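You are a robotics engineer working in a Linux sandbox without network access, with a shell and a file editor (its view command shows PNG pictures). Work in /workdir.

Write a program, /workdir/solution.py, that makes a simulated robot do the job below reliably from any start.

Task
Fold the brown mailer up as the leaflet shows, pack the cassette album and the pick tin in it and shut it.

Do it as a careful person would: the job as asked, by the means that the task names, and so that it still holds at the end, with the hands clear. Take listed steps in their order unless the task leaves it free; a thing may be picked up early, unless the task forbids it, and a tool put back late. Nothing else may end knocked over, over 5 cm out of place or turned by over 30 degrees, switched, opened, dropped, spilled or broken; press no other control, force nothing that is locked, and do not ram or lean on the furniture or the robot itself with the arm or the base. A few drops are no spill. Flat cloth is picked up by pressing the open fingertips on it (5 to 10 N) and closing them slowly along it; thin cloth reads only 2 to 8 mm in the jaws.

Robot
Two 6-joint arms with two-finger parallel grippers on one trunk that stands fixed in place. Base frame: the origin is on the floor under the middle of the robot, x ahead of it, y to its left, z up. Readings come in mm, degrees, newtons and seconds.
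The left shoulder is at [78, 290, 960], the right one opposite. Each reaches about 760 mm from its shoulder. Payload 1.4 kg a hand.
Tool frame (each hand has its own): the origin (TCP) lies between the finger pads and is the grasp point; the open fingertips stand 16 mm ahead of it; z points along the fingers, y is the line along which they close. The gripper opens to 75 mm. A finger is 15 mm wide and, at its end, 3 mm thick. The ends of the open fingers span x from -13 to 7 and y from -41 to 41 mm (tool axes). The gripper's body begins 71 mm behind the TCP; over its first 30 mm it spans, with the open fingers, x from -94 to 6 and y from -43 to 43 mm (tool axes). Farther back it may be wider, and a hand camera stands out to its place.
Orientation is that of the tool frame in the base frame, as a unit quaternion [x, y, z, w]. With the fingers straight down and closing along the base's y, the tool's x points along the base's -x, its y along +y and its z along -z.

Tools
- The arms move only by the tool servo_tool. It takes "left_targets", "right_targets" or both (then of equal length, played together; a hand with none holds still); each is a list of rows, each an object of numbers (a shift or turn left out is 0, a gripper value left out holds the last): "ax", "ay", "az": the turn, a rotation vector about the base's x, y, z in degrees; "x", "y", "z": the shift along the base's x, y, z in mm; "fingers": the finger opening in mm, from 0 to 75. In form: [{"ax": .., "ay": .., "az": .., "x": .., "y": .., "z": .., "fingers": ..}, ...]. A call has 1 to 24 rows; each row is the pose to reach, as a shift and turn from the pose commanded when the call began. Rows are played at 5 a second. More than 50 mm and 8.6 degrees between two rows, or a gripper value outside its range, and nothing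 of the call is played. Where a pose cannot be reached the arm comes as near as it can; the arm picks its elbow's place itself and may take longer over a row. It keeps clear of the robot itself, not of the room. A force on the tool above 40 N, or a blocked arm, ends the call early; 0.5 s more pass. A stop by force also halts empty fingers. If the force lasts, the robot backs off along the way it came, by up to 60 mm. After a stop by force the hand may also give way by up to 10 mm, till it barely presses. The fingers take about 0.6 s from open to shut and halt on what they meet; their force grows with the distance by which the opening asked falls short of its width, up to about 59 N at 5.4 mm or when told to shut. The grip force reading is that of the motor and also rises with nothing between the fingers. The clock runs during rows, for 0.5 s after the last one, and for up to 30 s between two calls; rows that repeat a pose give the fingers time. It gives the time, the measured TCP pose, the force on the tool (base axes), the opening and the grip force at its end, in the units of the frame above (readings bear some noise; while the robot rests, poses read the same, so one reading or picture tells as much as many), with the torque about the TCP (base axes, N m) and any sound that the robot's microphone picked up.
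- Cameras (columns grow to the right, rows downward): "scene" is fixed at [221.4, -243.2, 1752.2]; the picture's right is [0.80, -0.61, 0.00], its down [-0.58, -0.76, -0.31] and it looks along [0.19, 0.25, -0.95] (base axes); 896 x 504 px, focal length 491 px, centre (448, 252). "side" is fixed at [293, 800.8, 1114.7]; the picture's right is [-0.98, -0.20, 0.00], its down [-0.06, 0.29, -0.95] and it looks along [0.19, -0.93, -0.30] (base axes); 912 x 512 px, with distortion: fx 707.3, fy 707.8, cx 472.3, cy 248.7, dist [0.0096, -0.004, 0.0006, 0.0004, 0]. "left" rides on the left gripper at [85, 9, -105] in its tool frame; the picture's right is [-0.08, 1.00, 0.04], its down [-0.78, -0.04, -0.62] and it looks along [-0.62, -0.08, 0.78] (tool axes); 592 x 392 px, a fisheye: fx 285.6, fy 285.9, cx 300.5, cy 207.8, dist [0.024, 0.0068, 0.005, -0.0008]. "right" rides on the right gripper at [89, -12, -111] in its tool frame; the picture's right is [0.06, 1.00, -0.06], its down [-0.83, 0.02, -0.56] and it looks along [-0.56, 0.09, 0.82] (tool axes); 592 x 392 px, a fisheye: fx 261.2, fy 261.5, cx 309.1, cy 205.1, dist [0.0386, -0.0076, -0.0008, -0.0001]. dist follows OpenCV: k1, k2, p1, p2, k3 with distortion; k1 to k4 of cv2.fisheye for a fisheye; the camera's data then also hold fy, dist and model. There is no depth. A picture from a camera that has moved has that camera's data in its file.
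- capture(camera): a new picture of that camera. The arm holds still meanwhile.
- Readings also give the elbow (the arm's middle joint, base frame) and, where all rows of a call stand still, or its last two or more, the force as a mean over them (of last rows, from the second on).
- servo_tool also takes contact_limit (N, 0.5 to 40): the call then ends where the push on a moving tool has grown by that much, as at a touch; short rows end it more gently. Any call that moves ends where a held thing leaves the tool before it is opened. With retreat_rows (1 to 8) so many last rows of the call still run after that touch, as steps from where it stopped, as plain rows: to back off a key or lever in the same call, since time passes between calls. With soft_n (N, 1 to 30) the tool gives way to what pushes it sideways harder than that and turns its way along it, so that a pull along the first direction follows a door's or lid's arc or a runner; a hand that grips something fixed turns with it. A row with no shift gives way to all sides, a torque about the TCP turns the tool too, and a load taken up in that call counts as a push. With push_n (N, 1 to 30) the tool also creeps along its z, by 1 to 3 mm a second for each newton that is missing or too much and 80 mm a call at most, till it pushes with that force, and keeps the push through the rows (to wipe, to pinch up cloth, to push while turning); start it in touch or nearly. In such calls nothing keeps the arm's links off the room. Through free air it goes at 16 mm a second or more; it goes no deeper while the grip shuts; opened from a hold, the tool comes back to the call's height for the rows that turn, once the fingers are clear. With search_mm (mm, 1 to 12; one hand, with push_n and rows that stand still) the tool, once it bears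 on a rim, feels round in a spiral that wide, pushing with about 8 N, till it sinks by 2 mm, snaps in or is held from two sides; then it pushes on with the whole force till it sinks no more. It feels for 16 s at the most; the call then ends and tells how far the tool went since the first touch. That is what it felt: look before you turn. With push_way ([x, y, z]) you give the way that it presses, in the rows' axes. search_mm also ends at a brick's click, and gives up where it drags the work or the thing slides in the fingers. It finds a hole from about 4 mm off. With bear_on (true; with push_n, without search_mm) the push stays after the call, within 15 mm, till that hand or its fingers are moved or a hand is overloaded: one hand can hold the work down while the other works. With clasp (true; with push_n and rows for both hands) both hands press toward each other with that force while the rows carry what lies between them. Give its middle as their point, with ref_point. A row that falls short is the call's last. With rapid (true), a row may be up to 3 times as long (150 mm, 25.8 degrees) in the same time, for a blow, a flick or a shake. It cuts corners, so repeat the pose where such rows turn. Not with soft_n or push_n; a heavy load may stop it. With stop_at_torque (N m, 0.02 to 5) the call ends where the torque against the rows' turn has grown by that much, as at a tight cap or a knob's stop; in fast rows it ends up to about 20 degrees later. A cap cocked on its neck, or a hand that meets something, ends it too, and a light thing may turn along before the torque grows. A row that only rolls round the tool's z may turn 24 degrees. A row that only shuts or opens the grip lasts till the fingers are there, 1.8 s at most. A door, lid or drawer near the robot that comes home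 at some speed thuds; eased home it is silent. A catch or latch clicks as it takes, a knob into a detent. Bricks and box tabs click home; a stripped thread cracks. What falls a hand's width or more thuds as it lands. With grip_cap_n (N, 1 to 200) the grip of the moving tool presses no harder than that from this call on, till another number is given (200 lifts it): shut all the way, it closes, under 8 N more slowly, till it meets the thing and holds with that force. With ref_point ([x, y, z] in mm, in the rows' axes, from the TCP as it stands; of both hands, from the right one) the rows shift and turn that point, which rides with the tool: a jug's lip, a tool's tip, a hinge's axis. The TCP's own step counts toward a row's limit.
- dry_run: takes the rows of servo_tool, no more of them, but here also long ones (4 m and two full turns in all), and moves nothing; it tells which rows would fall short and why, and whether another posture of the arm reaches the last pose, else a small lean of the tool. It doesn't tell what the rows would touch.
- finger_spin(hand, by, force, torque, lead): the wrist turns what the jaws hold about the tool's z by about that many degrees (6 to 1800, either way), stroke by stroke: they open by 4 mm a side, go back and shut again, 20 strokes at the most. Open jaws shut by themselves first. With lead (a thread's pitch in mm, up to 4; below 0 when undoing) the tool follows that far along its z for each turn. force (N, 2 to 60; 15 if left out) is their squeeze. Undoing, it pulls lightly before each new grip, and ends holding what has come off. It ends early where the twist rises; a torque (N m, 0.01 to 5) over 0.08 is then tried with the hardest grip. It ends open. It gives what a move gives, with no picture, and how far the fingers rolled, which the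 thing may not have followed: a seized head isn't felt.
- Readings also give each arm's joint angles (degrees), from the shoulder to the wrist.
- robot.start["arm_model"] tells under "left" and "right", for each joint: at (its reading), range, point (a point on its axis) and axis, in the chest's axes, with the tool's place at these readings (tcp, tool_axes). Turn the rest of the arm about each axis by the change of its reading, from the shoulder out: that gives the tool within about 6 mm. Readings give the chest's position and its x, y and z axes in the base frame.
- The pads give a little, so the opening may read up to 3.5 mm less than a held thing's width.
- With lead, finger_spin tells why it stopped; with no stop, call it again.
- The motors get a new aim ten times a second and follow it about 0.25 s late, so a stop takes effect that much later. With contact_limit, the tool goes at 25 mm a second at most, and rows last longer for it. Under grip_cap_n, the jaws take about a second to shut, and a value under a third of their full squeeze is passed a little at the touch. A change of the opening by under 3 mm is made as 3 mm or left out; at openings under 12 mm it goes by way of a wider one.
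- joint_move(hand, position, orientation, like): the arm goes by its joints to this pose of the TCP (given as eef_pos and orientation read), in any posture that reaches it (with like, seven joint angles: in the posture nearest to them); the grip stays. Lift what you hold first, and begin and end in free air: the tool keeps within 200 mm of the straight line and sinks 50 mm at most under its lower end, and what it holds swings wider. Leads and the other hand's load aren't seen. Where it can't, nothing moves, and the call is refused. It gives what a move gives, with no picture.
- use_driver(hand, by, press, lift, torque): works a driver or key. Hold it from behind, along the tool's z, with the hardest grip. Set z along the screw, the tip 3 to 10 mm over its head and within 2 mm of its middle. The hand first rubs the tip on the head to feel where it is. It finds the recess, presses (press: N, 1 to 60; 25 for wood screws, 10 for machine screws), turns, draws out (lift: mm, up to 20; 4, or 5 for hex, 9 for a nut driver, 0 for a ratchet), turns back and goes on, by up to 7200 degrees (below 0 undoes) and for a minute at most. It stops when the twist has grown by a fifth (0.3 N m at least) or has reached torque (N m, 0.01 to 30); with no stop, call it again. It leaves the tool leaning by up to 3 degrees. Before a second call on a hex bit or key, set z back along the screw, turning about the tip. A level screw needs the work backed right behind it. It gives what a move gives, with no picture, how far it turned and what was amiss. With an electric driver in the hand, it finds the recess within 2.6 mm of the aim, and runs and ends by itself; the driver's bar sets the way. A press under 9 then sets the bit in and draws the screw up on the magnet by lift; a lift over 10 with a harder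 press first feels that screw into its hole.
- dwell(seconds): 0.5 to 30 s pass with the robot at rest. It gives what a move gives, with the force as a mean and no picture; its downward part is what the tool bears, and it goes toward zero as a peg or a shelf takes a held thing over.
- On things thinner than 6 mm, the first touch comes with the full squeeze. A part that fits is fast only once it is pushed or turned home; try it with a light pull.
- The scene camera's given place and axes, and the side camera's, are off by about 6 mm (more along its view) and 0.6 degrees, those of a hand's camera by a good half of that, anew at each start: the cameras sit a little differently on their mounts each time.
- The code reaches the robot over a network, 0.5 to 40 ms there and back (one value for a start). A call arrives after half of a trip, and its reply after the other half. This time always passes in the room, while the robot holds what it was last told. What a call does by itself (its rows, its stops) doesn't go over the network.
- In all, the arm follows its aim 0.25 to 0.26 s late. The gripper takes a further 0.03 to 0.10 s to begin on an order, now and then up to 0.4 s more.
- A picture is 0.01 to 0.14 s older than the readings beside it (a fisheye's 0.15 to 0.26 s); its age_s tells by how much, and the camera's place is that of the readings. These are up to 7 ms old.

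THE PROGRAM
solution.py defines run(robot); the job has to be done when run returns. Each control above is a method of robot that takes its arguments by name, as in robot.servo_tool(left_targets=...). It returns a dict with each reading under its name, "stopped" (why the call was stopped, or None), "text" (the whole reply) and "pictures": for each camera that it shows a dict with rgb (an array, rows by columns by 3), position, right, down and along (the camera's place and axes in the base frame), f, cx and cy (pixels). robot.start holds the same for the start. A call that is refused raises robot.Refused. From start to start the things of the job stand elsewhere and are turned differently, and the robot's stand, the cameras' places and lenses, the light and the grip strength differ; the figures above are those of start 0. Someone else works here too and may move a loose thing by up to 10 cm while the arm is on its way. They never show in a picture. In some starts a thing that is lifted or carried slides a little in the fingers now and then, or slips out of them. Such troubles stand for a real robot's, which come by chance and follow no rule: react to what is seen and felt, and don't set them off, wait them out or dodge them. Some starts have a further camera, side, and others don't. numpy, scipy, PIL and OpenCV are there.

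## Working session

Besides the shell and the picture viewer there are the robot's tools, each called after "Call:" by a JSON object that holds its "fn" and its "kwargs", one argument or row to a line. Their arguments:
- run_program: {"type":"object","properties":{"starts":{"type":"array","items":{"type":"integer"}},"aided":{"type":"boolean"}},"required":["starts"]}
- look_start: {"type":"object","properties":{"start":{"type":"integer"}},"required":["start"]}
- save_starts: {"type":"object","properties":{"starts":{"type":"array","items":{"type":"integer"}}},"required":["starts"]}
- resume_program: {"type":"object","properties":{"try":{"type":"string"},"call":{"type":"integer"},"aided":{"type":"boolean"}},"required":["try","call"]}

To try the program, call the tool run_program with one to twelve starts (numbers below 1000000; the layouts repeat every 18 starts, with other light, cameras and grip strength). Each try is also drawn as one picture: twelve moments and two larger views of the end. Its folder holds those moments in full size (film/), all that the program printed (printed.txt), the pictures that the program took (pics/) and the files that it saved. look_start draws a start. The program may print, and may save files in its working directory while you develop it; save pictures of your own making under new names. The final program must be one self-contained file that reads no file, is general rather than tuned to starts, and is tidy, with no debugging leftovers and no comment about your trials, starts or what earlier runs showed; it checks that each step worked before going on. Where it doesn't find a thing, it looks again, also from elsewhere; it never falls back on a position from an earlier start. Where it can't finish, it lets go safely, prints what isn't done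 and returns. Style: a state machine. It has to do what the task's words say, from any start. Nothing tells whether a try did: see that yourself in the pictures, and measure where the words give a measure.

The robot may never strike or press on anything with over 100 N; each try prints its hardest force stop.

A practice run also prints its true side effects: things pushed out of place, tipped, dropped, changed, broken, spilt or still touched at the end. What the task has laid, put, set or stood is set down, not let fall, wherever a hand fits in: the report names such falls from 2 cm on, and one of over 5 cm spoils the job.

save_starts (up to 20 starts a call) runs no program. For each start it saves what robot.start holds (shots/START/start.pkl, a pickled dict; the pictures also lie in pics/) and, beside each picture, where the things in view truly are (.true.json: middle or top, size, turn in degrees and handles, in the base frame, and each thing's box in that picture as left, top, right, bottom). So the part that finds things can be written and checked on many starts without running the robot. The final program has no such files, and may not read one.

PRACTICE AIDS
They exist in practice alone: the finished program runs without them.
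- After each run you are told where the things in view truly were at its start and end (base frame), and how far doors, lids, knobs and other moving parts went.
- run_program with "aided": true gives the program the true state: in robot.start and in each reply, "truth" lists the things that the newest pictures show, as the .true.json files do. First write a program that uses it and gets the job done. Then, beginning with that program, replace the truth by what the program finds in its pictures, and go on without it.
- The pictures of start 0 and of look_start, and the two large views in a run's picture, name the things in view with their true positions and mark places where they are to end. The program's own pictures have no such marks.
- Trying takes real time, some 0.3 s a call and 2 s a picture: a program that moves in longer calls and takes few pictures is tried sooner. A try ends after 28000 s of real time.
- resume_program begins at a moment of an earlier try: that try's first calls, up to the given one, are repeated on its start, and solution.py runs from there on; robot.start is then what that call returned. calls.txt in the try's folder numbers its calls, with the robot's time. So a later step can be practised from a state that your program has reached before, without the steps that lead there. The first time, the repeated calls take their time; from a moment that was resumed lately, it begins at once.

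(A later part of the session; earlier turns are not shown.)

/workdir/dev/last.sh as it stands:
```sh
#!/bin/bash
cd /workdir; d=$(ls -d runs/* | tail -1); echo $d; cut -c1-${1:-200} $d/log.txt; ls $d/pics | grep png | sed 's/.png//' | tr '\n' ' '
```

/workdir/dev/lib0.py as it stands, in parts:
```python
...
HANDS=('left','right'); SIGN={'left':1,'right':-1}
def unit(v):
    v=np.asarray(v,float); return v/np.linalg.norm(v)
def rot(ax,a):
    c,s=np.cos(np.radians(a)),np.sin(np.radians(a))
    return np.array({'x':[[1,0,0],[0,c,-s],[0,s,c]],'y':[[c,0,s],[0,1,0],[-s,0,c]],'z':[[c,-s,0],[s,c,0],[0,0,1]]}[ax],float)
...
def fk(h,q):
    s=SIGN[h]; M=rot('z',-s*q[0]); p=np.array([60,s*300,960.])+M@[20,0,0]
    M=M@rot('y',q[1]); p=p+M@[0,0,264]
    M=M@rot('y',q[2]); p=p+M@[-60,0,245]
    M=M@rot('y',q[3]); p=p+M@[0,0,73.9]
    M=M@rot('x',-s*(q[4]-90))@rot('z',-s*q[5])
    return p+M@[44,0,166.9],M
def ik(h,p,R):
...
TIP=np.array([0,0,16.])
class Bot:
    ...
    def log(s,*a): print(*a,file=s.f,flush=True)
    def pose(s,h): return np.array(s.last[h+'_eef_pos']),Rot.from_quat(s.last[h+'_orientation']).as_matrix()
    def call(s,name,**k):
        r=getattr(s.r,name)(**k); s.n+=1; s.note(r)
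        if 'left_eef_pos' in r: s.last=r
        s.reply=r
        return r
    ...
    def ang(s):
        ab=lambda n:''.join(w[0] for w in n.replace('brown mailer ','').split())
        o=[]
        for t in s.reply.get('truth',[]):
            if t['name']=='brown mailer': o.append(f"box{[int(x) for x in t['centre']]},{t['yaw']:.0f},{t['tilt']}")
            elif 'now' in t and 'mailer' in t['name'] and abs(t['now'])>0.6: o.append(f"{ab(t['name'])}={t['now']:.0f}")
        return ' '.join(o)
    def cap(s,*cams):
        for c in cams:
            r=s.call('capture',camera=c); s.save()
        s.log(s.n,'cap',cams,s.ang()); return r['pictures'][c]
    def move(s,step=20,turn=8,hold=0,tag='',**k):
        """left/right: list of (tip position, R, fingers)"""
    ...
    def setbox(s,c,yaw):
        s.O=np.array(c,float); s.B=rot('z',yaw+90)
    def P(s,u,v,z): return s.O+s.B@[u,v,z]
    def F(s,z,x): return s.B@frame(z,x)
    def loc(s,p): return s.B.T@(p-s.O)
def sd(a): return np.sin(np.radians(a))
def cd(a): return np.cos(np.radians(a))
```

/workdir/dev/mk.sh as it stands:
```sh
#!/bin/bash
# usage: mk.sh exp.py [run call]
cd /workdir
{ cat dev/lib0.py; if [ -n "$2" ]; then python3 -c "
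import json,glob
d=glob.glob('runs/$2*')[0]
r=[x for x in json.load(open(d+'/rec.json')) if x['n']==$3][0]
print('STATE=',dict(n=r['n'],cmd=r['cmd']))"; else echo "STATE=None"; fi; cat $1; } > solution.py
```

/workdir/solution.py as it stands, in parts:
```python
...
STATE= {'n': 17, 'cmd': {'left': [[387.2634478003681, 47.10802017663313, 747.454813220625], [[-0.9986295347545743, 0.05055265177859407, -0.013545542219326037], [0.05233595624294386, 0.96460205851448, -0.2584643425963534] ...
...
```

Call:
{"fn": "resume_program", "kwargs": {
  "try": "003_start0",
  "call": 17,
  "aided": true
}}

```text
start 0: the program ran to its end; ended at 35 s after 21 calls; force stops 0; side effects: order is still touched; order right inner is still touched; picture: runs/005_start0/film.png
truly, at the start (base frame, mm): brown mailer middle [386.0, 23.0, 739.0], turned -93.0 degrees; cassette album middle [509.0, 304.0, 771.0], turned -88.0 degrees; brown mailer inside top [390.0, 23.0, 740.0], turned -93.0 degrees; pick tin middle [470.0, -324.0, 746.0], turned 140.0 degrees; brown mailer left front ear middle [308.0, 147.0, 739.0], turned to -0.0 degrees (shut 90.0, open 0.0); brown mailer left outer wall middle [393.0, 151.0, 739.0], turned to -0.0 degrees (shut 90.0, open 0.0); brown mailer left wall top middle [394.0, 183.0, 739.0], turned to 0.0 degrees (shut 90.0, open 0.0); brown mailer front wall middle [301.0, 27.0, 739.0], turned to 0.0 degrees (shut 90.0, open 0.0); brown mailer left inner wall middle [396.0, 215.0, 739.0], turned to 0.0 degrees (shut 90.0, open 0.0); brown mailer left back ear middle [477.0, 139.0, 739.0], turned to 0.0 degrees (shut 90.0, open 0.0); brown mailer back wall middle [472.0, 19.0, 739.0], turned to -0.0 degrees (shut 90.0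, open 0.0); brown mailer right front ear middle [296.0, -93.0, 739.0], turned to -0.0 degrees (shut 90.0, open 0.0); brown mailer right outer wall middle [380.0, -104.0, 739.0], turned to -0.0 degrees (shut 90.0, open 0.0); brown mailer left lid wing middle [562.0, 123.0, 739.0], turned to 0.0 degrees (shut 90.0, open 0.0); brown mailer lid middle [556.0, 15.0, 739.0], turned to -0.0 degrees (shut 90.0, open 0.0); brown mailer right wall top middle [378.0, -137.0, 739.0], turned to 0.0 degrees (shut 90.0, open 0.0)
truly, at the end (base frame, mm): brown mailer middle [386.0, 23.0, 739.0], turned -93.0 degrees; cassette album middle [509.0, 304.0, 771.0], turned -88.0 degrees; brown mailer inside top [390.0, 23.0, 740.0], turned -93.0 degrees; pick tin middle [470.0, -324.0, 746.0], turned 140.0 degrees; brown mailer right inner wall middle [377.0, -161.0, 760.0], turned to 22.0 degrees (shut 90.0, open 0.0); brown mailer right wall top middle [378.0, -137.0, 740.0], turned to 19.0 degrees (shut 90.0, open 0.0); brown mailer right outer wall middle [380.0, -104.0, 739.0], turned to -0.0 degrees (shut 90.0, open 0.0); brown mailer back wall middle [472.0, 19.0, 739.0], turned to 0.0 degrees (shut 90.0, open 0.0); brown mailer front wall middle [301.0, 27.0, 739.0], turned to 0.0 degrees (shut 90.0, open 0.0); brown mailer left outer wall middle [393.0, 151.0, 739.0], turned to 0.0 degrees (shut 90.0, open 0.0); brown mailer right front ear middle [296.0, -93.0, 739.0], turned to 0.0 degrees (shut 90.0, open 0.0); brown mailer right back ear middle [465.0, -101.0, 739.0], turned to 0.0 degrees (shut 90.0, open 0.0); brown mailer left back ear middle [477.0, 139.0, 739.0], turned to 0.0 degrees (shut 90.0, open 0.0); brown mailer left front ear middle [308.0, 147.0, 739.0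], turned to 0.0 degrees (shut 90.0, open 0.0); brown mailer left wall top middle [394.0, 183.0, 739.0], turned to -0.0 degrees (shut 90.0, open 0.0); brown mailer lid middle [556.0, 15.0, 739.0], turned to -0.0 degrees (shut 90.0, open 0.0)
truly, parts that move: brown mailer left front ear turns from 90 (shut) to 0 (open) degrees: -0 at the start, -0 to -0 on the way, 0 at the end; brown mailer left outer wall turns from 90 (shut) to 0 (open) degrees: -0 at the start, -0 to -0 on the way, 0 at the end; brown mailer left wall top turns from 90 (shut) to 0 (open) degrees: 0 at the start, 0 to 0 on the way, -0 at the end; brown mailer front wall turns from 90 (shut) to 0 (open) degrees: 0 at the start, 0 to 0 on the way, 0 at the end; brown mailer left inner wall turns from 90 (shut) to 0 (open) degrees: 0 at the start, 0 to 0 on the way, 0 at the end; brown mailer left back ear turns from 90 (shut) to 0 (open) degrees: 0 at the start, 0 to 0 on the way, 0 at the end; brown mailer back wall turns from 90 (shut) to 0 (open) degrees: -0 at the start, -0 to -0 on the way, 0 at the end; brown mailer right front ear turns from 90 (shut) to 0 (open) degrees: -0 at the start, -0 to -0 on the way, 0 at the end
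```

```bash
/workdir/dev/last.sh
```

```text
runs/005_start0
18  l:[-1.4 20.4 9.2] e[-1.4 0.5 7.2] F[1.4 2.3 14.5] g40.0 m54 r:[-0.9 -239.6 28.3] e[-0.9 0.5 -1.7] F[0.6 -0.1 -0.6] g0.0 m53  box[386 23 739],-93,0
19  r:[-0.9 -194.0 12.9] e[-0.8 1.0 2.0] F[0.1 0.2 0.7] g75.1 m56  box[386 23 739],-93,0
20 z2 r:[-0.3 -193.9 9.8] e[-0.2 1.1 1.9] F[-0.2 -0.4 1.0] g75.1 m57  box[386 23 739],-93,0
21 z0 r:[-0.4 -194.1 7.6] e[-0.3 0.9 1.7] F[-0.2 -0.4 1.0] g75.1 m57  box[386 23 739],-93,0
22 z-2 r:[-0.2 -193.7 5.4] e[-0.1 1.3 1.5] F[-0.1 0.1 0.6] g75.1 m58  box[386 23 739],-93,0
23 z-4 r:[0.1 -194.4 4.6] e[0.1 0.6 2.7] F[0.4 0.3 5.6] g74.8 m58  box[386 23 739],-93,0
24 v-226 r:[-0.5 -191.6 4.0] e[-0.6 -2.6 2.1] F[-1.2 -2.0 6.8] g75.1 m58  box[386 23 739],-93,0
25 v-220 r:[-0.6 -191.2 3.5] e[-1.1 -8.2 1.7] F[-1.0 -3.4 6.0] g75.1 m58  box[386 23 739],-93,0
26 v-214 r:[-0.8 -190.4 2.8] e[-1.5 -13.4 0.9] F[-0.9 -5.0 6.6] g75.1 m58  box[386 23 739],-93,0
27 v-208 r:[-1.2 -188.2 2.5] e[-2.1 -17.2 0.6] F[-0.7 -6.0 5.8] g75.1 m57  box[386 23 739],-93,0
28 cap ('right',) box[386, 23, 739],-93,0
29 v-208,4 r:[-1.9 -178.3 4.3] e[-2.3 -7.2 -1.5] F[-0.7 -1.7 1.1] g75.1 m57  box[386 23 739],-93,0
30 v-208,8 r:[-1.6 -178.2 5.8] e[-2.0 -7.1 -4.0] F[-0.1 -1.7 -1.2] g75.1 m56  box[386 23 739],-93,0
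31 v-207,14 r:[-1.7 -177.9 12.2] e[-2.1 -7.8 -3.6] F[-0.3 -1.8 -1.5] g75.1 m55  box[386 23 739],-93,0 riw=1 rwt=1 row=2
32 cap ('right',) box[386, 23, 739],-93,0 riw=1 rwt=1 row=2
33 v-204,22 r:[-2.0 -176.7 20.2] e[-2.5 -9.6 -3.7] F[0.2 -3.2 -0.8] g75.1 m53  box[386 23 739],-93,0 riw=3 rwt=3 row=4
34 v-198,32 r:[-2.3 -174.1 30.0] e[-3.0 -13.0 -3.9] F[0.3 -4.0 -0.8] g75.1 m51  box[386 23 739],-93,0 riw=6 rwt=7 row=6
35 cap ('right',) box[386, 23, 739],-93,0 riw=6 rwt=7 row=6
36 v-188,40 r:[-2.4 -170.2 37.2] e[-3.4 -19.1 -4.6] F[0.4 -6.1 0.3] g75.1 m50  box[386 23 739],-93,0 riw=10 rwt=11 row=6
37 v-175,40 r:[-2.8 -162.1 41.5] e[-4.1 -23.9 -0.3] F[-1.2 -8.8 4.0] g75.1 m49  box[386 23 739],-93,0 riw=22 rwt=19
38 cap ('side',) box[386, 23, 739],-93,0 riw=22 rwt=19
021_side 034_right 038_right 042_right 045_side 
```

```bash
cd /workdir && cat > dev/e2.py <<'EOF'
def run(robot):
    b=Bot(robot,STATE); b.setbox([386,23,737],-93); P,F=b.P,b.F
    RL=F([0,-sd(15),-cd(15)],[-1,0,0])
    RR=F([0,sd(9),-cd(9)],[-1,0,0])
    o=RR@[0,37.5,0]
    def go(v,z,**k): b.move(right=(P(0,v,z)+o,RR),hold=2,step=8,tag=f'v{v},{z}',**k)
    def wait():
        for t in (1,5): b.call('dwell',seconds=t); b.log('  wait',b.ang())
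    go(-225,36); wait()
    for v in (-170,-150):
        go(-225,22); go(v-20,30); go(v,30); go(-225,30); wait()
    go(-160,35);go(-140,35);go(-120,30);go(-110,20); b.cap('side'); go(-110,10); go(-130,50); go(-225,50); wait()
    b.cap('side')
EOF
dev/mk.sh dev/e2.py 005 38
```

```text
(no output)
```

Call:
{"fn": "resume_program", "kwargs": {
  "try": "005_start0",
  "call": 38,
  "aided": true
}}

```text
start 0: the program ran to its end; ended at 95 s after 26 calls; force stops 0; side effects: order is still touched; picture: runs/006_start0/film.png
truly, at the start (base frame, mm): brown mailer middle [386.0, 23.0, 739.0], turned -93.0 degrees; cassette album middle [509.0, 304.0, 771.0], turned -88.0 degrees; brown mailer inside top [390.0, 23.0, 740.0], turned -93.0 degrees; pick tin middle [470.0, -324.0, 746.0], turned 140.0 degrees; brown mailer left front ear middle [308.0, 147.0, 739.0], turned to -0.0 degrees (shut 90.0, open 0.0); brown mailer left outer wall middle [393.0, 151.0, 739.0], turned to -0.0 degrees (shut 90.0, open 0.0); brown mailer left wall top middle [394.0, 183.0, 739.0], turned to 0.0 degrees (shut 90.0, open 0.0); brown mailer front wall middle [301.0, 27.0, 739.0], turned to 0.0 degrees (shut 90.0, open 0.0); brown mailer left inner wall middle [396.0, 215.0, 739.0], turned to 0.0 degrees (shut 90.0, open 0.0); brown mailer left back ear middle [477.0, 139.0, 739.0], turned to 0.0 degrees (shut 90.0, open 0.0); brown mailer back wall middle [472.0, 19.0, 739.0], turned to -0.0 degrees (shut 90.0, open 0.0); brown mailer right front ear middle [296.0, -93.0, 739.0], turned to -0.0 degrees (shut 90.0, open 0.0); brown mailer right outer wall middle [380.0, -104.0, 739.0], turned to -0.0 degrees (shut 90.0, open 0.0); brown mailer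 left lid wing middle [562.0, 123.0, 739.0], turned to 0.0 degrees (shut 90.0, open 0.0); brown mailer lid middle [556.0, 15.0, 739.0], turned to -0.0 degrees (shut 90.0, open 0.0); brown mailer right wall top middle [378.0, -137.0, 739.0], turned to 0.0 degrees (shut 90.0, open 0.0)
truly, at the end (base frame, mm): brown mailer middle [386.0, 23.0, 739.0], turned -93.0 degrees; cassette album middle [509.0, 304.0, 771.0], turned -88.0 degrees; brown mailer inside top [390.0, 23.0, 740.0], turned -93.0 degrees; pick tin middle [470.0, -324.0, 746.0], turned 140.0 degrees; brown mailer right inner wall middle [377.0, -168.0, 745.0], turned to 6.2 degrees (shut 90.0, open 0.0); brown mailer right wall top middle [378.0, -137.0, 739.0], turned to 4.8 degrees (shut 90.0, open 0.0); brown mailer back wall middle [472.0, 19.0, 739.0], turned to 0.0 degrees (shut 90.0, open 0.0); brown mailer front wall middle [301.0, 27.0, 739.0], turned to 0.0 degrees (shut 90.0, open 0.0); brown mailer right outer wall middle [380.0, -105.0, 739.0], turned to -0.0 degrees (shut 90.0, open 0.0); brown mailer left outer wall middle [393.0, 150.0, 739.0], turned to 0.0 degrees (shut 90.0, open 0.0); brown mailer right front ear middle [296.0, -93.0, 739.0], turned to 0.0 degrees (shut 90.0, open 0.0); brown mailer left back ear middle [477.0, 139.0, 739.0], turned to 0.0 degrees (shut 90.0, open 0.0); brown mailer left front ear middle [308.0, 147.0, 739.0], turned to 0.0 degrees (shut 90.0, open 0.0); brown mailer right back ear middle [465.0, -101.0, 739.0], turned to -0.0 degrees (shut 90.0, open 0.0); brown mailer left wall top middle [394.0, 183.0, 739.0], turned to -0.0 degrees (shut 90.0, open 0.0); brown mailer lid middle [556.0, 14.0, 739.0], turned to -0.0 degrees (shut 90.0, open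 0.0)
truly, parts that move: brown mailer left front ear turns from 90 (shut) to 0 (open) degrees: -0 at the start, -0 to -0 on the way, 0 at the end; brown mailer left outer wall turns from 90 (shut) to 0 (open) degrees: -0 at the start, -0 to -0 on the way, 0 at the end; brown mailer left wall top turns from 90 (shut) to 0 (open) degrees: 0 at the start, 0 to 0 on the way, -0 at the end; brown mailer front wall turns from 90 (shut) to 0 (open) degrees: 0 at the start, 0 to 0 on the way, 0 at the end; brown mailer left inner wall turns from 90 (shut) to 0 (open) degrees: 0 at the start, 0 to 0 on the way, 0 at the end; brown mailer left back ear turns from 90 (shut) to 0 (open) degrees: 0 at the start, 0 to 0 on the way, 0 at the end; brown mailer back wall turns from 90 (shut) to 0 (open) degrees: -0 at the start, -0 to -0 on the way, 0 at the end; brown mailer right front ear turns from 90 (shut) to 0 (open) degrees: -0 at the start, -0 to -0 on the way, 0 at the end
```

```bash
/workdir/dev/last.sh
```

```text
runs/006_start0
39 v-225,36 r:[-1.1 -188.7 40.9] e[-1.2 -0.7 -1.0] F[1.7 0.5 -0.7] g75.1 m50  box[386 23 739],-93,0 riw=6 rwt=5
  wait box[386, 23, 739],-93,0 riw=6 rwt=5
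  wait box[386, 23, 739],-93,0 riw=6 rwt=5
42 v-225,22 r:[0.3 -188.5 29.6] e[0.3 -0.5 1.7] F[-0.2 0.3 0.6] g75.1 m53  box[386 23 739],-93,0 riw=6 rwt=5
43 v-190,30 r:[1.1 -154.2 35.7] e[1.0 -1.3 -0.2] F[-1.5 -0.7 0.5] g75.1 m51  box[386 23 739],-93,0 rwt=5 riw=6
44 v-170,30 r:[1.1 -132.3 36.9] e[1.2 0.6 1.0] F[-1.4 -1.0 1.0] g75.1 m50  box[386 23 739],-93,0 rwt=5 riw=6
45 v-225,30 r:[-1.9 -188.5 34.2] e[-1.9 -0.4 -1.7] F[1.9 0.8 -1.2] g75.1 m52  box[386 23 739],-93,0 riw=6 rwt=5
  wait box[386, 23, 739],-93,0 riw=6 rwt=5
  wait box[386, 23, 739],-93,0 riw=6 rwt=5
48 v-225,22 r:[-0.4 -187.9 29.4] e[-0.4 0.1 1.5] F[-0.3 0.4 1.0] g75.1 m53  box[386 23 739],-93,0 riw=6 rwt=5
49 v-170,30 r:[1.0 -132.1 36.9] e[1.1 0.8 1.0] F[-1.7 -0.6 0.2] g75.1 m50  box[386 23 739],-93,0 rwt=5 riw=6
50 v-150,30 r:[0.6 -111.7 36.9] e[0.7 1.2 1.0] F[-1.6 -1.2 0.5] g75.1 m49  box[386 23 739],-93,0 rwt=5 riw=6
51 v-225,30 r:[-2.3 -189.0 34.4] e[-2.4 -0.9 -1.5] F[1.8 0.6 -0.6] g75.1 m52  box[386 23 739],-93,0 riw=6 rwt=5
  wait box[386, 23, 739],-93,0 riw=6 rwt=5
  wait box[386, 23, 739],-93,0 riw=6 rwt=5
54 v-160,35 r:[0.7 -122.8 41.8] e[0.7 0.1 0.9] F[-1.4 -1.2 0.2] g75.1 m49  box[386 23 739],-93,0 rwt=5 riw=6
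55 v-140,35 r:[-0.0 -101.9 42.0] e[0.0 1.1 1.2] F[-1.9 -1.0 0.4] g75.1 m48  box[386 23 739],-93,0 rwt=5 riw=6
56 v-120,30 r:[0.7 -81.7 36.9] e[0.8 1.2 1.1] F[-1.9 -1.0 0.3] g75.1 m47  box[386 23 739],-93,0 rwt=5 riw=6
57 v-110,20 r:[-2.1 -73.7 27.6] e[-2.1 -0.6 1.7] F[-1.8 -1.2 0.4] g75.1 m48  box[386 23 739],-93,0 rwt=5 riw=6
58 cap ('side',) box[386, 23, 739],-93,0 rwt=5 riw=6
59 v-110,10 r:[-1.0 -72.7 18.2] e[-1.0 0.3 2.3] F[-0.3 -0.5 1.1] g75.1 m50  box[386 23 739],-93,0 rwt=5 riw=6
60 v-130,50 r:[0.7 -91.2 54.0] e[0.8 1.7 -1.9] F[1.6 1.0 -0.4] g75.1 m45  box[386 23 739],-93,0 rwt=5 riw=6
61 v-225,50 r:[-1.5 -188.8 54.5] e[-1.6 -0.8 -1.4] F[2.0 0.6 -0.5] g75.1 m48  box[386 23 739],-93,0 riw=6 rwt=5
  wait box[386, 23, 739],-93,0 riw=6 rwt=5
  wait box[386, 23, 739],-93,0 riw=6 rwt=5
64 cap ('side',) box[386, 23, 739],-93,0 riw=6 rwt=5
046_side 073_side 081_side 
```

```bash
cd /workdir && cat > dev/e2.py <<'EOF'
def run(robot):
    b=Bot(robot,STATE); b.setbox([386,23,737],-93); P,F=b.P,b.F
    RL=F([0,-sd(15),-cd(15)],[-1,0,0])
    RR=F([0,sd(9),-cd(9)],[-1,0,0])
    o=RR@[0,37.5,0]
    def go(v,z,**k): b.move(right=(P(0,v,z)+o,RR),hold=2,step=8,tag=f'v{v},{z}',**k)
    def wait():
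        for t in (4,): b.call('dwell',seconds=t); b.log('  wait',b.ang())
    b.move(left=(P(0,20,20),None)); b.move(left=(P(0,90,20),F([0,-sd(30),-cd(30)],[-1,0,0]),0)); b.move(left=(P(0,90,-7),None),hold=2)
    go(-160,38); go(-145,38); go(-135,30); go(-135,15); go(-235,10); wait()
    go(-200,10); go(-180,20); go(-160,30); go(-140,35);go(-120,35);go(-100,35); go(-80,35); b.cap('side'); go(-140,15); go(-235,10); wait()
    b.cap('side')
EOF
dev/mk.sh dev/e2.py 005 38
```

```text
(no output)
```

Call:
{"fn": "resume_program", "kwargs": {
  "try": "005_start0",
  "call": 38,
  "aided": true
}}

```text
start 0: the program ran to its end; ended at 74 s after 21 calls; force stops 0; side effects: order is still touched; picture: runs/007_start0/film.png
truly, at the start (base frame, mm): brown mailer middle [386.0, 23.0, 739.0], turned -93.0 degrees; cassette album middle [509.0, 304.0, 771.0], turned -88.0 degrees; brown mailer inside top [390.0, 23.0, 740.0], turned -93.0 degrees; pick tin middle [470.0, -324.0, 746.0], turned 140.0 degrees; brown mailer left front ear middle [308.0, 147.0, 739.0], turned to -0.0 degrees (shut 90.0, open 0.0); brown mailer left outer wall middle [393.0, 151.0, 739.0], turned to -0.0 degrees (shut 90.0, open 0.0); brown mailer left wall top middle [394.0, 183.0, 739.0], turned to 0.0 degrees (shut 90.0, open 0.0); brown mailer front wall middle [301.0, 27.0, 739.0], turned to 0.0 degrees (shut 90.0, open 0.0); brown mailer left inner wall middle [396.0, 215.0, 739.0], turned to 0.0 degrees (shut 90.0, open 0.0); brown mailer left back ear middle [477.0, 139.0, 739.0], turned to 0.0 degrees (shut 90.0, open 0.0); brown mailer back wall middle [472.0, 19.0, 739.0], turned to -0.0 degrees (shut 90.0, open 0.0); brown mailer right front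 ear middle [296.0, -93.0, 739.0], turned to -0.0 degrees (shut 90.0, open 0.0); brown mailer right outer wall middle [380.0, -104.0, 739.0], turned to -0.0 degrees (shut 90.0, open 0.0); brown mailer left lid wing middle [562.0, 123.0, 739.0], turned to 0.0 degrees (shut 90.0, open 0.0); brown mailer lid middle [556.0, 15.0, 739.0], turned to -0.0 degrees (shut 90.0, open 0.0); brown mailer right wall top middle [378.0, -137.0, 739.0], turned to 0.0 degrees (shut 90.0, open 0.0)
truly, at the end (base frame, mm): brown mailer middle [387.0, 33.0, 739.0], turned -94.0 degrees; cassette album middle [509.0, 304.0, 771.0], turned -88.0 degrees; brown mailer inside top [391.0, 32.0, 740.0], turned -94.0 degrees; pick tin middle [470.0, -324.0, 746.0], turned 140.0 degrees; brown mailer right inner wall middle [373.0, -159.0, 743.0], turned to 4.2 degrees (shut 90.0, open 0.0); brown mailer left outer wall middle [397.0, 160.0, 739.0], turned to 0.0 degrees (shut 90.0, open 0.0); brown mailer right wall top middle [376.0, -127.0, 739.0], turned to 3.2 degrees (shut 90.0, open 0.0); brown mailer left wall top middle [399.0, 192.0, 739.0], turned to -0.0 degrees (shut 90.0, open 0.0); brown mailer left front ear middle [312.0, 158.0, 739.0], turned to 0.0 degrees (shut 90.0, open 0.0); brown mailer right outer wall middle [378.0, -95.0, 739.0], turned to -0.0 degrees (shut 90.0, open 0.0); brown mailer left back ear middle [480.0, 146.0, 739.0], turned to 0.0 degrees (shut 90.0, open 0.0); brown mailer left inner wall middle [401.0, 224.0, 739.0], turned to 0.0 degrees (shut 90.0, open 0.0); brown mailer front wall middle [302.0, 39.0, 739.0], turned to 0.0 degrees (shut 90.0, open 0.0); brown mailer back wall middle [473.0, 26.0, 739.0], turned to 0.0 degrees (shut 90.0, open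 0.0); brown mailer right front ear middle [294.0, -81.0, 739.0], turned to 0.0 degrees (shut 90.0, open 0.0); brown mailer right back ear middle [463.0, -93.0, 739.0], turned to 0.0 degrees (shut 90.0, open 0.0)
truly, parts that move: brown mailer left front ear turns from 90 (shut) to 0 (open) degrees: -0 at the start, -0 to -0 on the way, 0 at the end; brown mailer left outer wall turns from 90 (shut) to 0 (open) degrees: -0 at the start, -0 to -0 on the way, 0 at the end; brown mailer left wall top turns from 90 (shut) to 0 (open) degrees: 0 at the start, 0 to 0 on the way, -0 at the end; brown mailer front wall turns from 90 (shut) to 0 (open) degrees: 0 at the start, 0 to 0 on the way, 0 at the end; brown mailer left inner wall turns from 90 (shut) to 0 (open) degrees: 0 at the start, 0 to 0 on the way, 0 at the end; brown mailer left back ear turns from 90 (shut) to 0 (open) degrees: 0 at the start, 0 to 0 on the way, 0 at the end; brown mailer back wall turns from 90 (shut) to 0 (open) degrees: -0 at the start, -0 to -0 on the way, 0 at the end; brown mailer right front ear turns from 90 (shut) to 0 (open) degrees: -0 at the start, -0 to -0 on the way, 0 at the end
```

```bash
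/workdir/dev/last.sh
```

```text
runs/007_start0
39  l:[0.2 19.5 17.0] e[0.2 -0.6 -3.0] F[0.1 -0.1 -2.0] g40.0 m52  box[388 37 739],-94,0 rwt=4 riw=5
40  l:[-2.4 92.1 16.9] e[-2.2 2.3 -3.1] F[2.0 0.2 -1.1] g0.0 m59  box[388 37 739],-94,0 rwt=4 riw=5
41  l:[-3.6 86.8 5.5] e[-3.7 -3.0 12.5] F[0.6 8.3 19.3] g0.0 m59  box[388 34 739],-94,0 rwt=4 riw=5
42 v-160,38 r:[2.2 -123.0 44.7] e[2.2 -0.1 0.8] F[-1.8 -0.9 0.2] g75.1 m48  box[387 34 739],-94,0 rwt=4 riw=5
43 v-145,38 r:[1.6 -107.6 44.1] e[1.6 0.3 0.2] F[-1.8 -0.6 0.3] g75.1 m47  box[387 34 739],-94,0 rwt=4 riw=5
44 v-135,30 r:[-0.5 -99.3 37.3] e[-0.6 -1.3 1.4] F[-1.4 -1.1 0.5] g75.1 m48  box[387 33 739],-94,0 rwt=4 riw=5
45 v-135,15 r:[-0.3 -98.8 23.0] e[-0.4 -0.8 2.1] F[-0.3 -0.3 0.7] g75.1 m51  box[387 33 739],-94,0 rwt=4 riw=5
46 v-235,10 r:[-1.1 -199.1 14.6] e[-1.1 -1.1 -1.3] F[1.6 0.6 -0.8] g75.1 m56  box[387 33 739],-94,0 riw=4 rwt=3
  wait box[387, 33, 739],-94,0 riw=4 rwt=3
48 v-200,10 r:[1.5 -163.5 16.1] e[1.4 -0.6 0.2] F[-1.7 -0.7 0.5] g75.1 m55  box[387 33 739],-94,0 riw=4 rwt=3
49 v-180,20 r:[0.5 -143.4 25.8] e[0.5 -0.4 -0.1] F[-1.6 -0.7 0.5] g75.1 m52  box[387 33 739],-94,0 rwt=3 riw=4
50 v-160,30 r:[-0.0 -121.9 36.3] e[0.0 1.1 0.4] F[-1.7 -0.8 0.4] g75.1 m50  box[387 33 739],-94,0 rwt=3 riw=4
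51 v-140,35 r:[0.2 -101.8 41.6] e[0.3 1.2 0.8] F[-1.6 -1.0 0.5] g75.1 m48  box[387 33 739],-94,0 rwt=3 riw=4
52 v-120,35 r:[0.9 -82.0 41.6] e[0.9 0.9 0.8] F[-1.6 -1.2 0.3] g75.1 m47  box[387 33 739],-94,0 rwt=3 riw=4
53 v-100,35 r:[0.5 -62.1 42.2] e[0.6 0.8 1.4] F[-1.7 -1.0 0.4] g75.1 m45  box[387 33 739],-94,0 rwt=3 riw=4
54 v-80,35 r:[0.6 -41.1 42.5] e[0.7 1.8 1.7] F[-1.7 -1.5 0.6] g75.1 m43  box[387 33 739],-94,0 rwt=3 riw=4
55 cap ('side',) box[387, 33, 739],-94,0 rwt=3 riw=4
56 v-140,15 r:[-1.7 -102.9 19.1] e[-1.7 0.2 -1.8] F[1.6 0.9 -0.9] g75.1 m51  box[387 33 739],-94,0 rwt=3 riw=4
57 v-235,10 r:[-2.2 -198.4 14.1] e[-2.3 -0.3 -1.8] F[1.5 0.8 -0.9] g75.1 m56  box[387 33 739],-94,0 riw=4 rwt=3
  wait box[387, 33, 739],-94,0 riw=4 rwt=3
59 cap ('side',) box[387, 33, 739],-94,0 riw=4 rwt=3
047_side 068_side 074_side 
```

```bash
cd /workdir && cat > dev/e2.py <<'EOF'
def run(robot):
    b=Bot(robot,STATE); b.setbox([386,23,737],-93); P,F=b.P,b.F
    RL=F([0,-sd(30),-cd(30)],[-1,0,0])
    a=unit([sd(9),sd(15),-1])
    RR=F([sd(9),0,-cd(9)],[0,-1,0])@rot('y',-10)
    o=RR[:,1]*37.5*np.sign(RR[0,1])
    b.move(left=(P(30,90,40),RL,0),right=(P(-128,-60,40)+o,RR,75),step=40)
    b.move(left=(P(30,90,10),RL,0),right=(P(-128,-60,10)+o,RR,75),hold=2)
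    b.move(left=(P(30,86,-3),RL,0),hold=2)
    def go(u,z,**k): return b.move(right=(P(u,-60,z)+o,RR),hold=2,step=8,tag=f'u{u:.0f},{z:.0f}',**k)
    def wait(t=2):
        b.call('dwell',seconds=t); b.log('  wait',t,b.ang())
    for z in range(6,-20,-2):
        if go(-128,z)['right_mean force'][2]>2.5: break
    b.cap('right')
    go(-104,z+2); go(-104,z+10); go(-100,z+25); go(-85,z+38)
    go(-45,z+40); go(-120,z+20); wait()
    go(-125,z+5); go(-100,z+8);go(-90,z+25);go(-70,z+38);go(-20,z+35); go(-120,z+20); wait()
    go(-125,z+5); go(-100,z+8);go(-90,z+25);go(-70,z+38);go(-20,z+35); wait(20); go(-120,z+20); wait()
    go(-125,z+5); go(-100,z+8);go(-90,z+25);go(-70,z+38);go(-20,z+35);go(-15,z+20);go(-15,z+8);go(-50,z+50); go(-120,z+30); wait(); wait(20)
    b.cap('side')
EOF
dev/mk.sh dev/e2.py
```

```text
(no output)
```

Call:
{"fn": "run_program", "kwargs": {
  "starts": [0],
  "aided": true
}}

```text
start 0: the program ran to its end; ended at 111 s after 41 calls; force stops 0; side effects: order is still touched; picture: runs/008_start0/film.png
truly, at the start (base frame, mm): brown mailer middle [386.0, 23.0, 739.0], turned -93.0 degrees; cassette album middle [509.0, 304.0, 771.0], turned -88.0 degrees; brown mailer inside top [390.0, 23.0, 740.0], turned -93.0 degrees; pick tin middle [470.0, -324.0, 746.0], turned 140.0 degrees; brown mailer left front ear middle [308.0, 147.0, 739.0], turned to -0.0 degrees (shut 90.0, open 0.0); brown mailer left outer wall middle [393.0, 151.0, 739.0], turned to -0.0 degrees (shut 90.0, open 0.0); brown mailer left wall top middle [394.0, 183.0, 739.0], turned to 0.0 degrees (shut 90.0, open 0.0); brown mailer front wall middle [301.0, 27.0, 739.0], turned to 0.0 degrees (shut 90.0, open 0.0); brown mailer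 left inner wall middle [396.0, 215.0, 739.0], turned to 0.0 degrees (shut 90.0, open 0.0); brown mailer left back ear middle [477.0, 139.0, 739.0], turned to 0.0 degrees (shut 90.0, open 0.0); brown mailer back wall middle [472.0, 19.0, 739.0], turned to -0.0 degrees (shut 90.0, open 0.0); brown mailer right front ear middle [296.0, -93.0, 739.0], turned to -0.0 degrees (shut 90.0, open 0.0); brown mailer right outer wall middle [380.0, -104.0, 739.0], turned to -0.0 degrees (shut 90.0, open 0.0); brown mailer left lid wing middle [562.0, 123.0, 739.0], turned to 0.0 degrees (shut 90.0, open 0.0); brown mailer lid middle [556.0, 15.0, 739.0], turned to -0.0 degrees (shut 90.0, open 0.0); brown mailer right wall top middle [378.0, -137.0, 739.0], turned to 0.0 degrees (shut 90.0, open 0.0)
truly, at the end (base frame, mm): brown mailer middle [388.0, 17.0, 739.0], turned -91.0 degrees; cassette album middle [509.0, 304.0, 771.0], turned -88.0 degrees; brown mailer inside top [392.0, 17.0, 740.0], turned -91.0 degrees; pick tin middle [470.0, -324.0, 746.0], turned 140.0 degrees; brown mailer left outer wall middle [391.0, 144.0, 739.0], turned to 0.0 degrees (shut 90.0, open 0.0); brown mailer left back ear middle [475.0, 135.0, 739.0], turned to 0.0 degrees (shut 90.0, open 0.0); brown mailer right front ear middle [302.0, -101.0, 739.0], turned to -0.0 degrees (shut 90.0, open 0.0); brown mailer left wall top middle [392.0, 177.0, 739.0], turned to -0.0 degrees (shut 90.0, open 0.0); brown mailer front wall middle [303.0, 19.0, 739.0], turned to 0.0 degrees (shut 90.0, open 0.0); brown mailer left inner wall middle [393.0, 209.0, 739.0], turned to -0.0 degrees (shut 90.0, open 0.0); brown mailer back wall middle [474.0, 15.0, 739.0], turned to 0.0 degrees (shut 90.0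, open 0.0); brown mailer left front ear middle [307.0, 139.0, 739.0], turned to 0.0 degrees (shut 90.0, open 0.0); brown mailer right outer wall middle [386.0, -111.0, 739.0], turned to -0.0 degrees (shut 90.0, open 0.0); brown mailer right wall top middle [385.0, -143.0, 739.0], turned to 0.0 degrees (shut 90.0, open 0.0); brown mailer left lid wing middle [561.0, 121.0, 739.0], turned to 0.0 degrees (shut 90.0, open 0.0); brown mailer right inner wall middle [384.0, -175.0, 739.0], turned to -0.0 degrees (shut 90.0, open 0.0)
truly, parts that move: brown mailer left front ear turns from 90 (shut) to 0 (open) degrees: -0 at the start, -0 to -0 on the way, 0 at the end; brown mailer left outer wall turns from 90 (shut) to 0 (open) degrees: -0 at the start, -0 to -0 on the way, 0 at the end; brown mailer left wall top turns from 90 (shut) to 0 (open) degrees: 0 at the start, 0 to 0 on the way, -0 at the end; brown mailer front wall turns from 90 (shut) to 0 (open) degrees: 0 at the start, 0 to 0 on the way, 0 at the end; brown mailer left inner wall turns from 90 (shut) to 0 (open) degrees: 0 at the start, 0 to 0 on the way, -0 at the end; brown mailer left back ear turns from 90 (shut) to 0 (open) degrees: 0 at the start, 0 to 0 on the way, 0 at the end; brown mailer back wall turns from 90 (shut) to 0 (open) degrees: -0 at the start, -0 to -0 on the way, 0 at the end; brown mailer right front ear turns from 90 (shut) to 0 (open) degrees: -0 at the start, -0 to -0 on the way, -0 at the end
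```

```bash
/workdir/dev/last.sh
```

```text
runs/008_start0
1  l:[26.3 93.1 40.5] e[-3.6 3.2 0.5] F[-2.0 -0.1 1.1] g0.0 m52 r:[-95.4 -62.3 46.9] e[-4.5 -2.1 1.0] F[-2.0 0.3 -0.1] g75.1 m58  box[386 23 739],-93,0
2  l:[30.0 90.9 11.9] e[0.0 0.9 1.9] F[-0.2 -0.0 0.5] g0.0 m57 r:[-92.4 -59.7 17.1] e[-1.4 0.4 1.3] F[0.1 0.2 1.0] g75.1 m56  box[386 23 739],-93,0
3  l:[28.3 85.8 6.0] e[-1.7 -0.1 9.0] F[0.3 5.7 13.4] g0.0 m59  box[386 20 739],-93,0
4 u-128,6 r:[-93.1 -60.6 12.6] e[-2.1 -0.5 0.8] F[-0.3 -0.6 0.6] g75.1 m56  box[386 20 739],-93,0
5 u-128,4 r:[-92.8 -60.0 10.5] e[-1.8 0.1 0.7] F[-0.6 -0.6 0.9] g75.1 m56  box[386 20 739],-93,0
6 u-128,2 r:[-93.0 -59.6 9.1] e[-2.0 0.5 1.3] F[-0.0 -0.3 2.9] g75.1 m56  box[386 20 739],-93,0
7 cap ('right',) box[386, 20, 739],-93,0
8 u-104,4 r:[-68.6 -60.6 9.9] e[-1.7 -0.5 0.1] F[-1.9 -1.0 0.8] g75.1 m60  box[389 18 739],-91,0
9 u-104,12 r:[-68.4 -60.2 15.9] e[-1.4 -0.1 -1.9] F[-0.2 0.4 -1.1] g75.1 m60  box[389 18 739],-91,0
10 u-100,27 r:[-64.1 -59.6 30.6] e[-1.1 0.5 -2.2] F[0.1 0.1 -1.0] g75.1 m61  box[389 18 739],-91,0
11 u-85,40 r:[-48.6 -60.1 43.9] e[-0.7 -0.1 -1.9] F[0.4 0.4 -1.0] g75.1 m61  box[389 18 739],-91,0
12 u-45,42 r:[-7.3 -59.4 48.6] e[0.7 0.6 0.7] F[-1.2 -1.4 0.7] g75.1 m58  box[389 18 739],-91,0
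13 u-120,22 r:[-84.3 -61.3 25.3] e[-1.4 -1.3 -2.6] F[0.8 1.1 -0.7] g75.1 m58  box[389 18 739],-91,0
  wait 2 box[389, 18, 739],-91,0
15 u-125,7 r:[-88.6 -59.3 14.3] e[-0.6 0.7 1.5] F[0.0 0.0 0.5] g75.1 m56  box[389 18 739],-91,0
16 u-100,10 r:[-62.4 -59.1 16.9] e[0.6 0.8 1.0] F[-1.0 -0.9 0.5] g75.1 m61  box[389 18 739],-91,0
17 u-90,27 r:[-53.0 -60.6 30.7] e[-0.1 -0.6 -2.1] F[-0.0 0.3 -1.3] g75.1 m63  box[389 18 739],-91,0
18 u-70,40 r:[-32.2 -59.7 46.0] e[0.7 0.2 0.1] F[-1.1 -1.0 0.2] g75.1 m60  box[389 18 739],-91,0
19 u-20,37 r:[18.3 -59.0 43.7] e[1.3 0.9 0.8] F[-1.4 -0.8 0.3] g75.1 m56  box[389 18 739],-91,0
20 u-120,22 r:[-84.1 -61.5 25.8] e[-1.2 -1.4 -2.1] F[1.2 1.2 -0.9] g75.1 m58  box[389 18 739],-91,0
  wait 2 box[389, 18, 739],-91,0
22 u-125,7 r:[-88.8 -59.9 14.2] e[-0.8 0.1 1.4] F[0.2 0.2 0.9] g75.1 m56  box[389 18 739],-91,0
23 u-100,10 r:[-62.0 -58.6 16.4] e[1.0 1.3 0.5] F[-0.5 -1.0 0.6] g75.1 m61  box[389 18 739],-91,0
24 u-90,27 r:[-53.1 -60.5 30.4] e[-0.2 -0.5 -2.4] F[-0.2 0.4 -1.0] g75.1 m63  box[389 18 739],-91,0
25 u-70,40 r:[-31.8 -58.4 46.4] e[1.2 1.5 0.5] F[-1.3 -0.8 0.4] g75.1 m60  box[389 17 739],-91,0
26 u-20,37 r:[18.0 -59.4 44.0] e[1.0 0.6 1.1] F[-1.5 -1.5 0.2] g75.1 m56  box[389 17 739],-91,0
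  wait 20 box[389, 17, 739],-91,0
28 u-120,22 r:[-84.2 -61.5 25.6] e[-1.3 -1.5 -2.3] F[1.0 1.1 -0.7] g75.1 m58  box[389 17 739],-91,0
  wait 2 box[389, 17, 739],-91,0
30 u-125,7 r:[-88.7 -59.9 14.1] e[-0.7 0.1 1.3] F[0.1 -0.5 0.7] g75.1 m56  box[389 17 739],-91,0
31 u-100,10 r:[-62.2 -59.2 17.2] e[0.8 0.7 1.3] F[-1.1 -1.1 0.7] g75.1 m61  box[389 17 739],-91,0
32 u-90,27 r:[-52.6 -60.4 30.6] e[0.3 -0.4 -2.2] F[-0.3 0.6 -1.4] g75.1 m63  box[389 17 739],-91,0
33 u-70,40 r:[-31.9 -59.7 45.4] e[1.0 0.2 -0.5] F[-0.8 -0.8 0.0] g75.1 m60  box[389 17 739],-91,0
34 u-20,37 r:[18.3 -59.0 43.9] e[1.3 0.9 1.0] F[-1.6 -1.3 0.2] g75.1 m56  box[389 17 739],-91,0
35 u-15,22 r:[21.1 -61.6 28.7] e[-1.0 -1.5 0.9] F[-1.4 -0.9 0.6] g75.1 m59  box[389 17 739],-91,0
36 u-15,10 r:[22.1 -60.3 18.0] e[-0.0 -0.3 2.2] F[-0.4 -0.0 0.8] g75.1 m61  box[389 17 739],-91,0
37 u-50,52 r:[-12.4 -58.0 55.6] e[0.7 2.0 -2.2] F[1.5 1.0 -0.5] g75.1 m56  box[389 17 739],-91,0
38 u-120,32 r:[-84.3 -61.8 36.2] e[-1.4 -1.7 -1.7] F[1.4 1.6 -1.1] g75.1 m58  box[389 17 739],-91,0
  wait 2 box[389, 17, 739],-91,0
  wait 20 box[388, 17, 739],-91,0
41 cap ('side',) box[388, 17, 739],-91,0
000_left 000_right 000_scene 000_side 008_right 055_side 
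```

```bash
cd /workdir && cat >> dev/lib0.py <<'EOF'
def jac(h,q,at=(0,0,0)):
    p0,R0=fk(h,q); J=np.zeros((6,6))
    for i in range(6):
        d=np.array(q,float); d[i]+=0.01; p,R=fk(h,d)
        J[:3,i]=(p+R@at-p0-R0@at)/1000/np.radians(0.01); J[3:,i]=Rot.from_matrix(R@R0.T).as_rotvec()/np.radians(0.01)
    return J
EOF
cat > dev/fitk.py <<'EOF'
exec(open('dev/lib0.py').read())
np.set_printoptions(precision=3,suppress=True,linewidth=150)
for h in HANDS:
    E=[];T=[];V=[];free=[]
    for run in('003','005','006','007','008'):
        prev=None
        for r in json.load(open(f'runs/{run}_start0/rec.json')):
            L=r['last']; q=ik(h,np.array(L[h+'_eef_pos']),Rot.from_quat(L[h+'_orientation']).as_matrix())[0]
            qc=ik(h,*map(np.array,r['cmd'][h]))[0]
            E.append(qc-q); T.append(-jac(h,q).T@np.r_[L.get(h+'_mean force',L[h+'_wrist_force']),L[h+'_wrist_torque']]); free.append(run in('006','008'))
    E=np.array(E);T=np.array(T);free=np.array(free)
    for j in range(6):
        a=np.polyfit(np.radians(E[:,j]),T[:,j],1); print(h,j,a,'res',np.std(np.polyval(a,np.radians(E[:,j]))-T[:,j]).round(3),'range',E[:,j].min().round(2),E[:,j].max().round(2),'free',np.percentile(E[free,j],[3,15,50,85,97]))
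EOF
python3 dev/fitk.py
```

```text
left 0 [180.255   0.654] res 0.477 range -0.27 0.44 free [0.054 0.114 0.375 0.424 0.435]
left 1 [314.777   0.065] res 0.863 range -0.29 1.6 free [0.553 0.557 0.631 0.968 0.972]
left 2 [32.937  1.86 ] res 1.007 range -0.56 0.61 free [-0.012  0.004  0.422  0.564  0.61 ]
left 3 [16.944  0.042] res 0.167 range -2.35 1.06 free [-2.177 -1.911 -1.666 -1.225 -0.97 ]
left 4 [14.384  0.108] res 0.071 range -1.57 2.44 free [-0.058  0.337  1.655  1.896  1.898]
left 5 [ 0.901 -0.074] res 0.044 range -1.42 0.12 free [-0.391 -0.332 -0.175 -0.098  0.109]
right 0 [183.215   0.196] res 0.31 range -0.26 0.44 free [-0.185 -0.139 -0.063  0.028  0.115]
right 1 [57.142  0.046] res 0.466 range -0.49 0.54 free [-0.421 -0.341  0.163  0.307  0.387]
right 2 [64.805 -0.1  ] res 0.398 range -0.5 0.33 free [-0.418 -0.324 -0.054  0.121  0.248]
right 3 [ 8.97  -0.153] res 0.342 range -3.11 0.74 free [-0.586 -0.503 -0.147  0.609  0.708]
right 4 [14.482  0.044] res 0.124 range -5.08 0.42 free [-0.582 -0.455  0.028  0.32   0.417]
right 5 [6.422 0.006] res 0.049 range -1.24 2.43 free [-0.844 -0.652 -0.509  0.581  0.708]
```

```bash
cd /workdir && cat > dev/fitk.py <<'EOF'
exec(open('dev/lib0.py').read())
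np.set_printoptions(precision=2,suppress=True,linewidth=150)
for h,run,ns in(('left','003',(1,4,9,11,12,13,14)),('left','005',(18,19,25)),('right','003',(4,11,13,14)),('right','004',(18,19,20,21,22,23)),('right','005',(22,23,24,27,29,34,36,37))):
        for r in json.load(open(f'runs/{run}_start0/rec.json')):
            if r['n'] not in ns: continue
            L=r['last']; q=np.array(L[h+'_joint angles'])[[0,1,3,4,5,6]]
            qc=ik(h,*map(np.array,r['cmd'][h]))[0]
            print(h,r['n'],qc-q,-jac(h,q).T@np.r_[L.get(h+'_mean force',L[h+'_wrist_force']),L[h+'_wrist_torque']])
EOF
python3 dev/fitk.py
```

```text
left 1 [ 0.09  0.09 -0.15 -0.18 -0.38 -0.51] [-0.15 -0.3  -0.62 -0.45  0.03 -0.03]
left 4 [-0.11  0.24  0.04 -0.22 -0.38 -0.51] [ 0.23  0.22  0.04 -0.09 -0.07 -0.01]
left 9 [-0.11  0.43 -0.11 -0.26 -0.38 -0.51] [-0.02  0.19  0.05 -0.06  0.06 -0.03]
left 11 [-0.11  0.36 -0.03 -0.27 -0.38 -0.51] [-0.05  0.29  0.25  0.05  0.02 -0.05]
left 12 [-0.11  0.6  -0.08 -0.66 -0.38 -0.51] [ 0.47  2.13  0.69 -0.45  0.04 -0.03]
left 13 [-0.01  1.05  0.15 -1.54  0.02 -0.41] [ 0.77  5.32  1.93 -0.89  0.22  0.  ]
left 14 [ 0.09  1.61  0.26 -2.2   0.32 -0.41] [ 1.55  8.68  3.64 -1.02  0.28 -0.08]
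left 18 [ 0.09  0.79  0.2  -1.33  0.32 -0.31] [ 1.08  5.45  2.67 -0.34  0.16 -0.05]
left 19 [ 0.09  0.79  0.2  -1.33  0.32 -0.31] [ 0.9   5.49  2.8  -0.25  0.21 -0.09]
left 25 [ 0.09  0.79  0.1  -1.23  0.32 -0.31] [ 1.32  5.44  2.78 -0.22  0.04 -0.08]
right 4 [-0.06  0.19 -0.09 -0.2  -0.5   0.45] [-0.15  0.27  0.22  0.04  0.14 -0.01]
right 11 [-0.06  0.19 -0.09 -0.09 -0.5   0.45] [-0.16  0.19 -0.16 -0.21  0.12 -0.02]
right 13 [-0.06  0.2  -0.09 -0.11 -0.5   0.45] [-0.23  0.1  -0.24 -0.22  0.15 -0.04]
right 14 [ 0.04  0.37 -0.02 -0.86  0.2   0.25] [ 0.8   1.81  0.14 -0.66  0.26  0.01]
right 18 [ 0.04  0.05  0.   -0.35  0.2   0.25] [ 1.21  1.83  0.9  -0.09  0.07  0.05]
right 19 [ 0.57  0.25  0.13 -1.12 -0.9   0.93] [ 3.1   2.91  1.59 -0.06 -0.47  0.12]
right 20 [ 0.84  0.55  0.25 -1.82 -1.98  1.12] [ 5.07  4.79  2.19 -0.37 -0.85  0.2 ]
right 21 [ 1.09  0.7   0.38 -2.35 -2.77  1.42] [ 5.99  5.64  2.27 -0.66 -1.03  0.25]
right 22 [ 1.24  0.75  0.59 -2.96 -3.54  1.71] [ 7.13  6.89  2.69 -0.86 -1.26  0.32]
right 23 [ 1.28  1.01  0.39 -3.37 -4.52  1.9 ] [ 8.01  7.92  3.37 -0.79 -1.49  0.36]
right 22 [-0.09 -0.01  0.31 -0.33  0.35  0.43] [-0.07  0.21  0.1  -0.01  0.06  0.03]
right 23 [ 0.01  0.19  0.26 -0.59  0.35  0.43] [-0.08  1.82  1.   -0.11  0.1  -0.02]
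right 24 [ 0.09  0.47 -0.16 -0.48 -0.5   0.61] [ 0.43  1.85  0.4  -0.58 -0.22  0.1 ]
right 27 [ 0.36  0.4  -0.12 -1.73 -3.86  1.7 ] [ 1.76  1.34 -0.17 -0.83 -1.01  0.29]
right 29 [ 0.06 -0.08 -0.14 -0.73 -1.66  0.8 ] [ 0.4   0.1  -0.32 -0.32 -0.2   0.1 ]
right 34 [ 0.25 -0.59  0.04 -1.19 -2.68  1.71] [ 1.25 -0.45 -0.54 -0.22 -0.71  0.23]
right 36 [ 0.41 -0.52 -0.11 -1.62 -3.99  2.18] [ 1.92 -0.23 -0.66 -0.46 -1.08  0.33]
right 37 [ 0.44  0.23 -0.05 -2.97 -5.17  2.42] [ 2.53  0.52 -1.06 -1.29 -1.41  0.42]
```

```bash
cd /workdir && cat >> dev/lib0.py <<'EOF'
KJ=np.array([330,350,330,17,16,10.])
def W(h,p,R,g=None,f=None,at=(0,0,16)):
    """waypoint: tool point `at` goes to p, pushing with f"""
    at=np.array(at,float); c=np.array(p)-R@at
    if f is not None:
        q=ik(h,c,R)[0]; c,R=fk(h,q+np.degrees(jac(h,q,at)[:3].T@np.array(f,float)/KJ))
    return (c+R@TIP,R,g)
EOF
cat > dev/e2.py <<'EOF'
def run(robot):
    b=Bot(robot,STATE); b.setbox([386,23,737],-93); P,F=b.P,b.F
    RL=F([0,-sd(30),-cd(30)],[0,1,0])
    RR=F([sd(9),0,-cd(9)],[0,-1,0])@rot('y',-10)
    at=(0,-37.5*np.sign(RR[0,1]),16)
    def go(u,z,f=(0,0),**k): return b.move(right=W('right',P(u,-40,z),RR,75,b.B@[f[0],0,f[1]],at),hold=2,step=8,tag=f'u{u:.0f},{z:.0f},{f}',**k)
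    def pos():
        p,R=b.pose('right'); return b.loc(p+R@at)
    b.move(left=(P(45,90,40),RL,70),right=W('right',P(-124,-40,40),RR,75,None,at),step=40)
    b.move(left=(P(45,90,12),RL,70),hold=2)
    b.move(left=W('left',P(45,90,6),RL,70,(0,0,-18)),hold=2)
    def wait(t=2):
        b.call('dwell',seconds=t); b.log('  wait',t,b.ang())
    for z in range(6,-20,-2):
        if go(-124,z)['right_mean force'][2]>2.5: break
    z=pos()[2]
    def lift():
        go(-124,z+8); go(-124,z,(0,-2)); go(-113,z,(4,-1.5)); go(-113,z+8,(3,1));go(-107,z+25,(3,1)); go(-95,z+40,(3,0))
    lift()
    go(-57,z+40,(2,0)); go(-124,z+30); wait()
    lift(); go(-25,z+35,(2,0)); go(-124,z+30); wait()
    lift(); go(-25,z+35,(2,0)); wait(20); go(-124,z+30); wait()
    lift(); go(-25,z+35,(2,0)); go(-15,z+20,(1,-1));go(-15,z+10,(0,-3));go(-50,z+50); go(-124,z+40); wait(); wait(20)
    b.cap('side')
EOF
dev/mk.sh dev/e2.py
```

```text
(no output)
```

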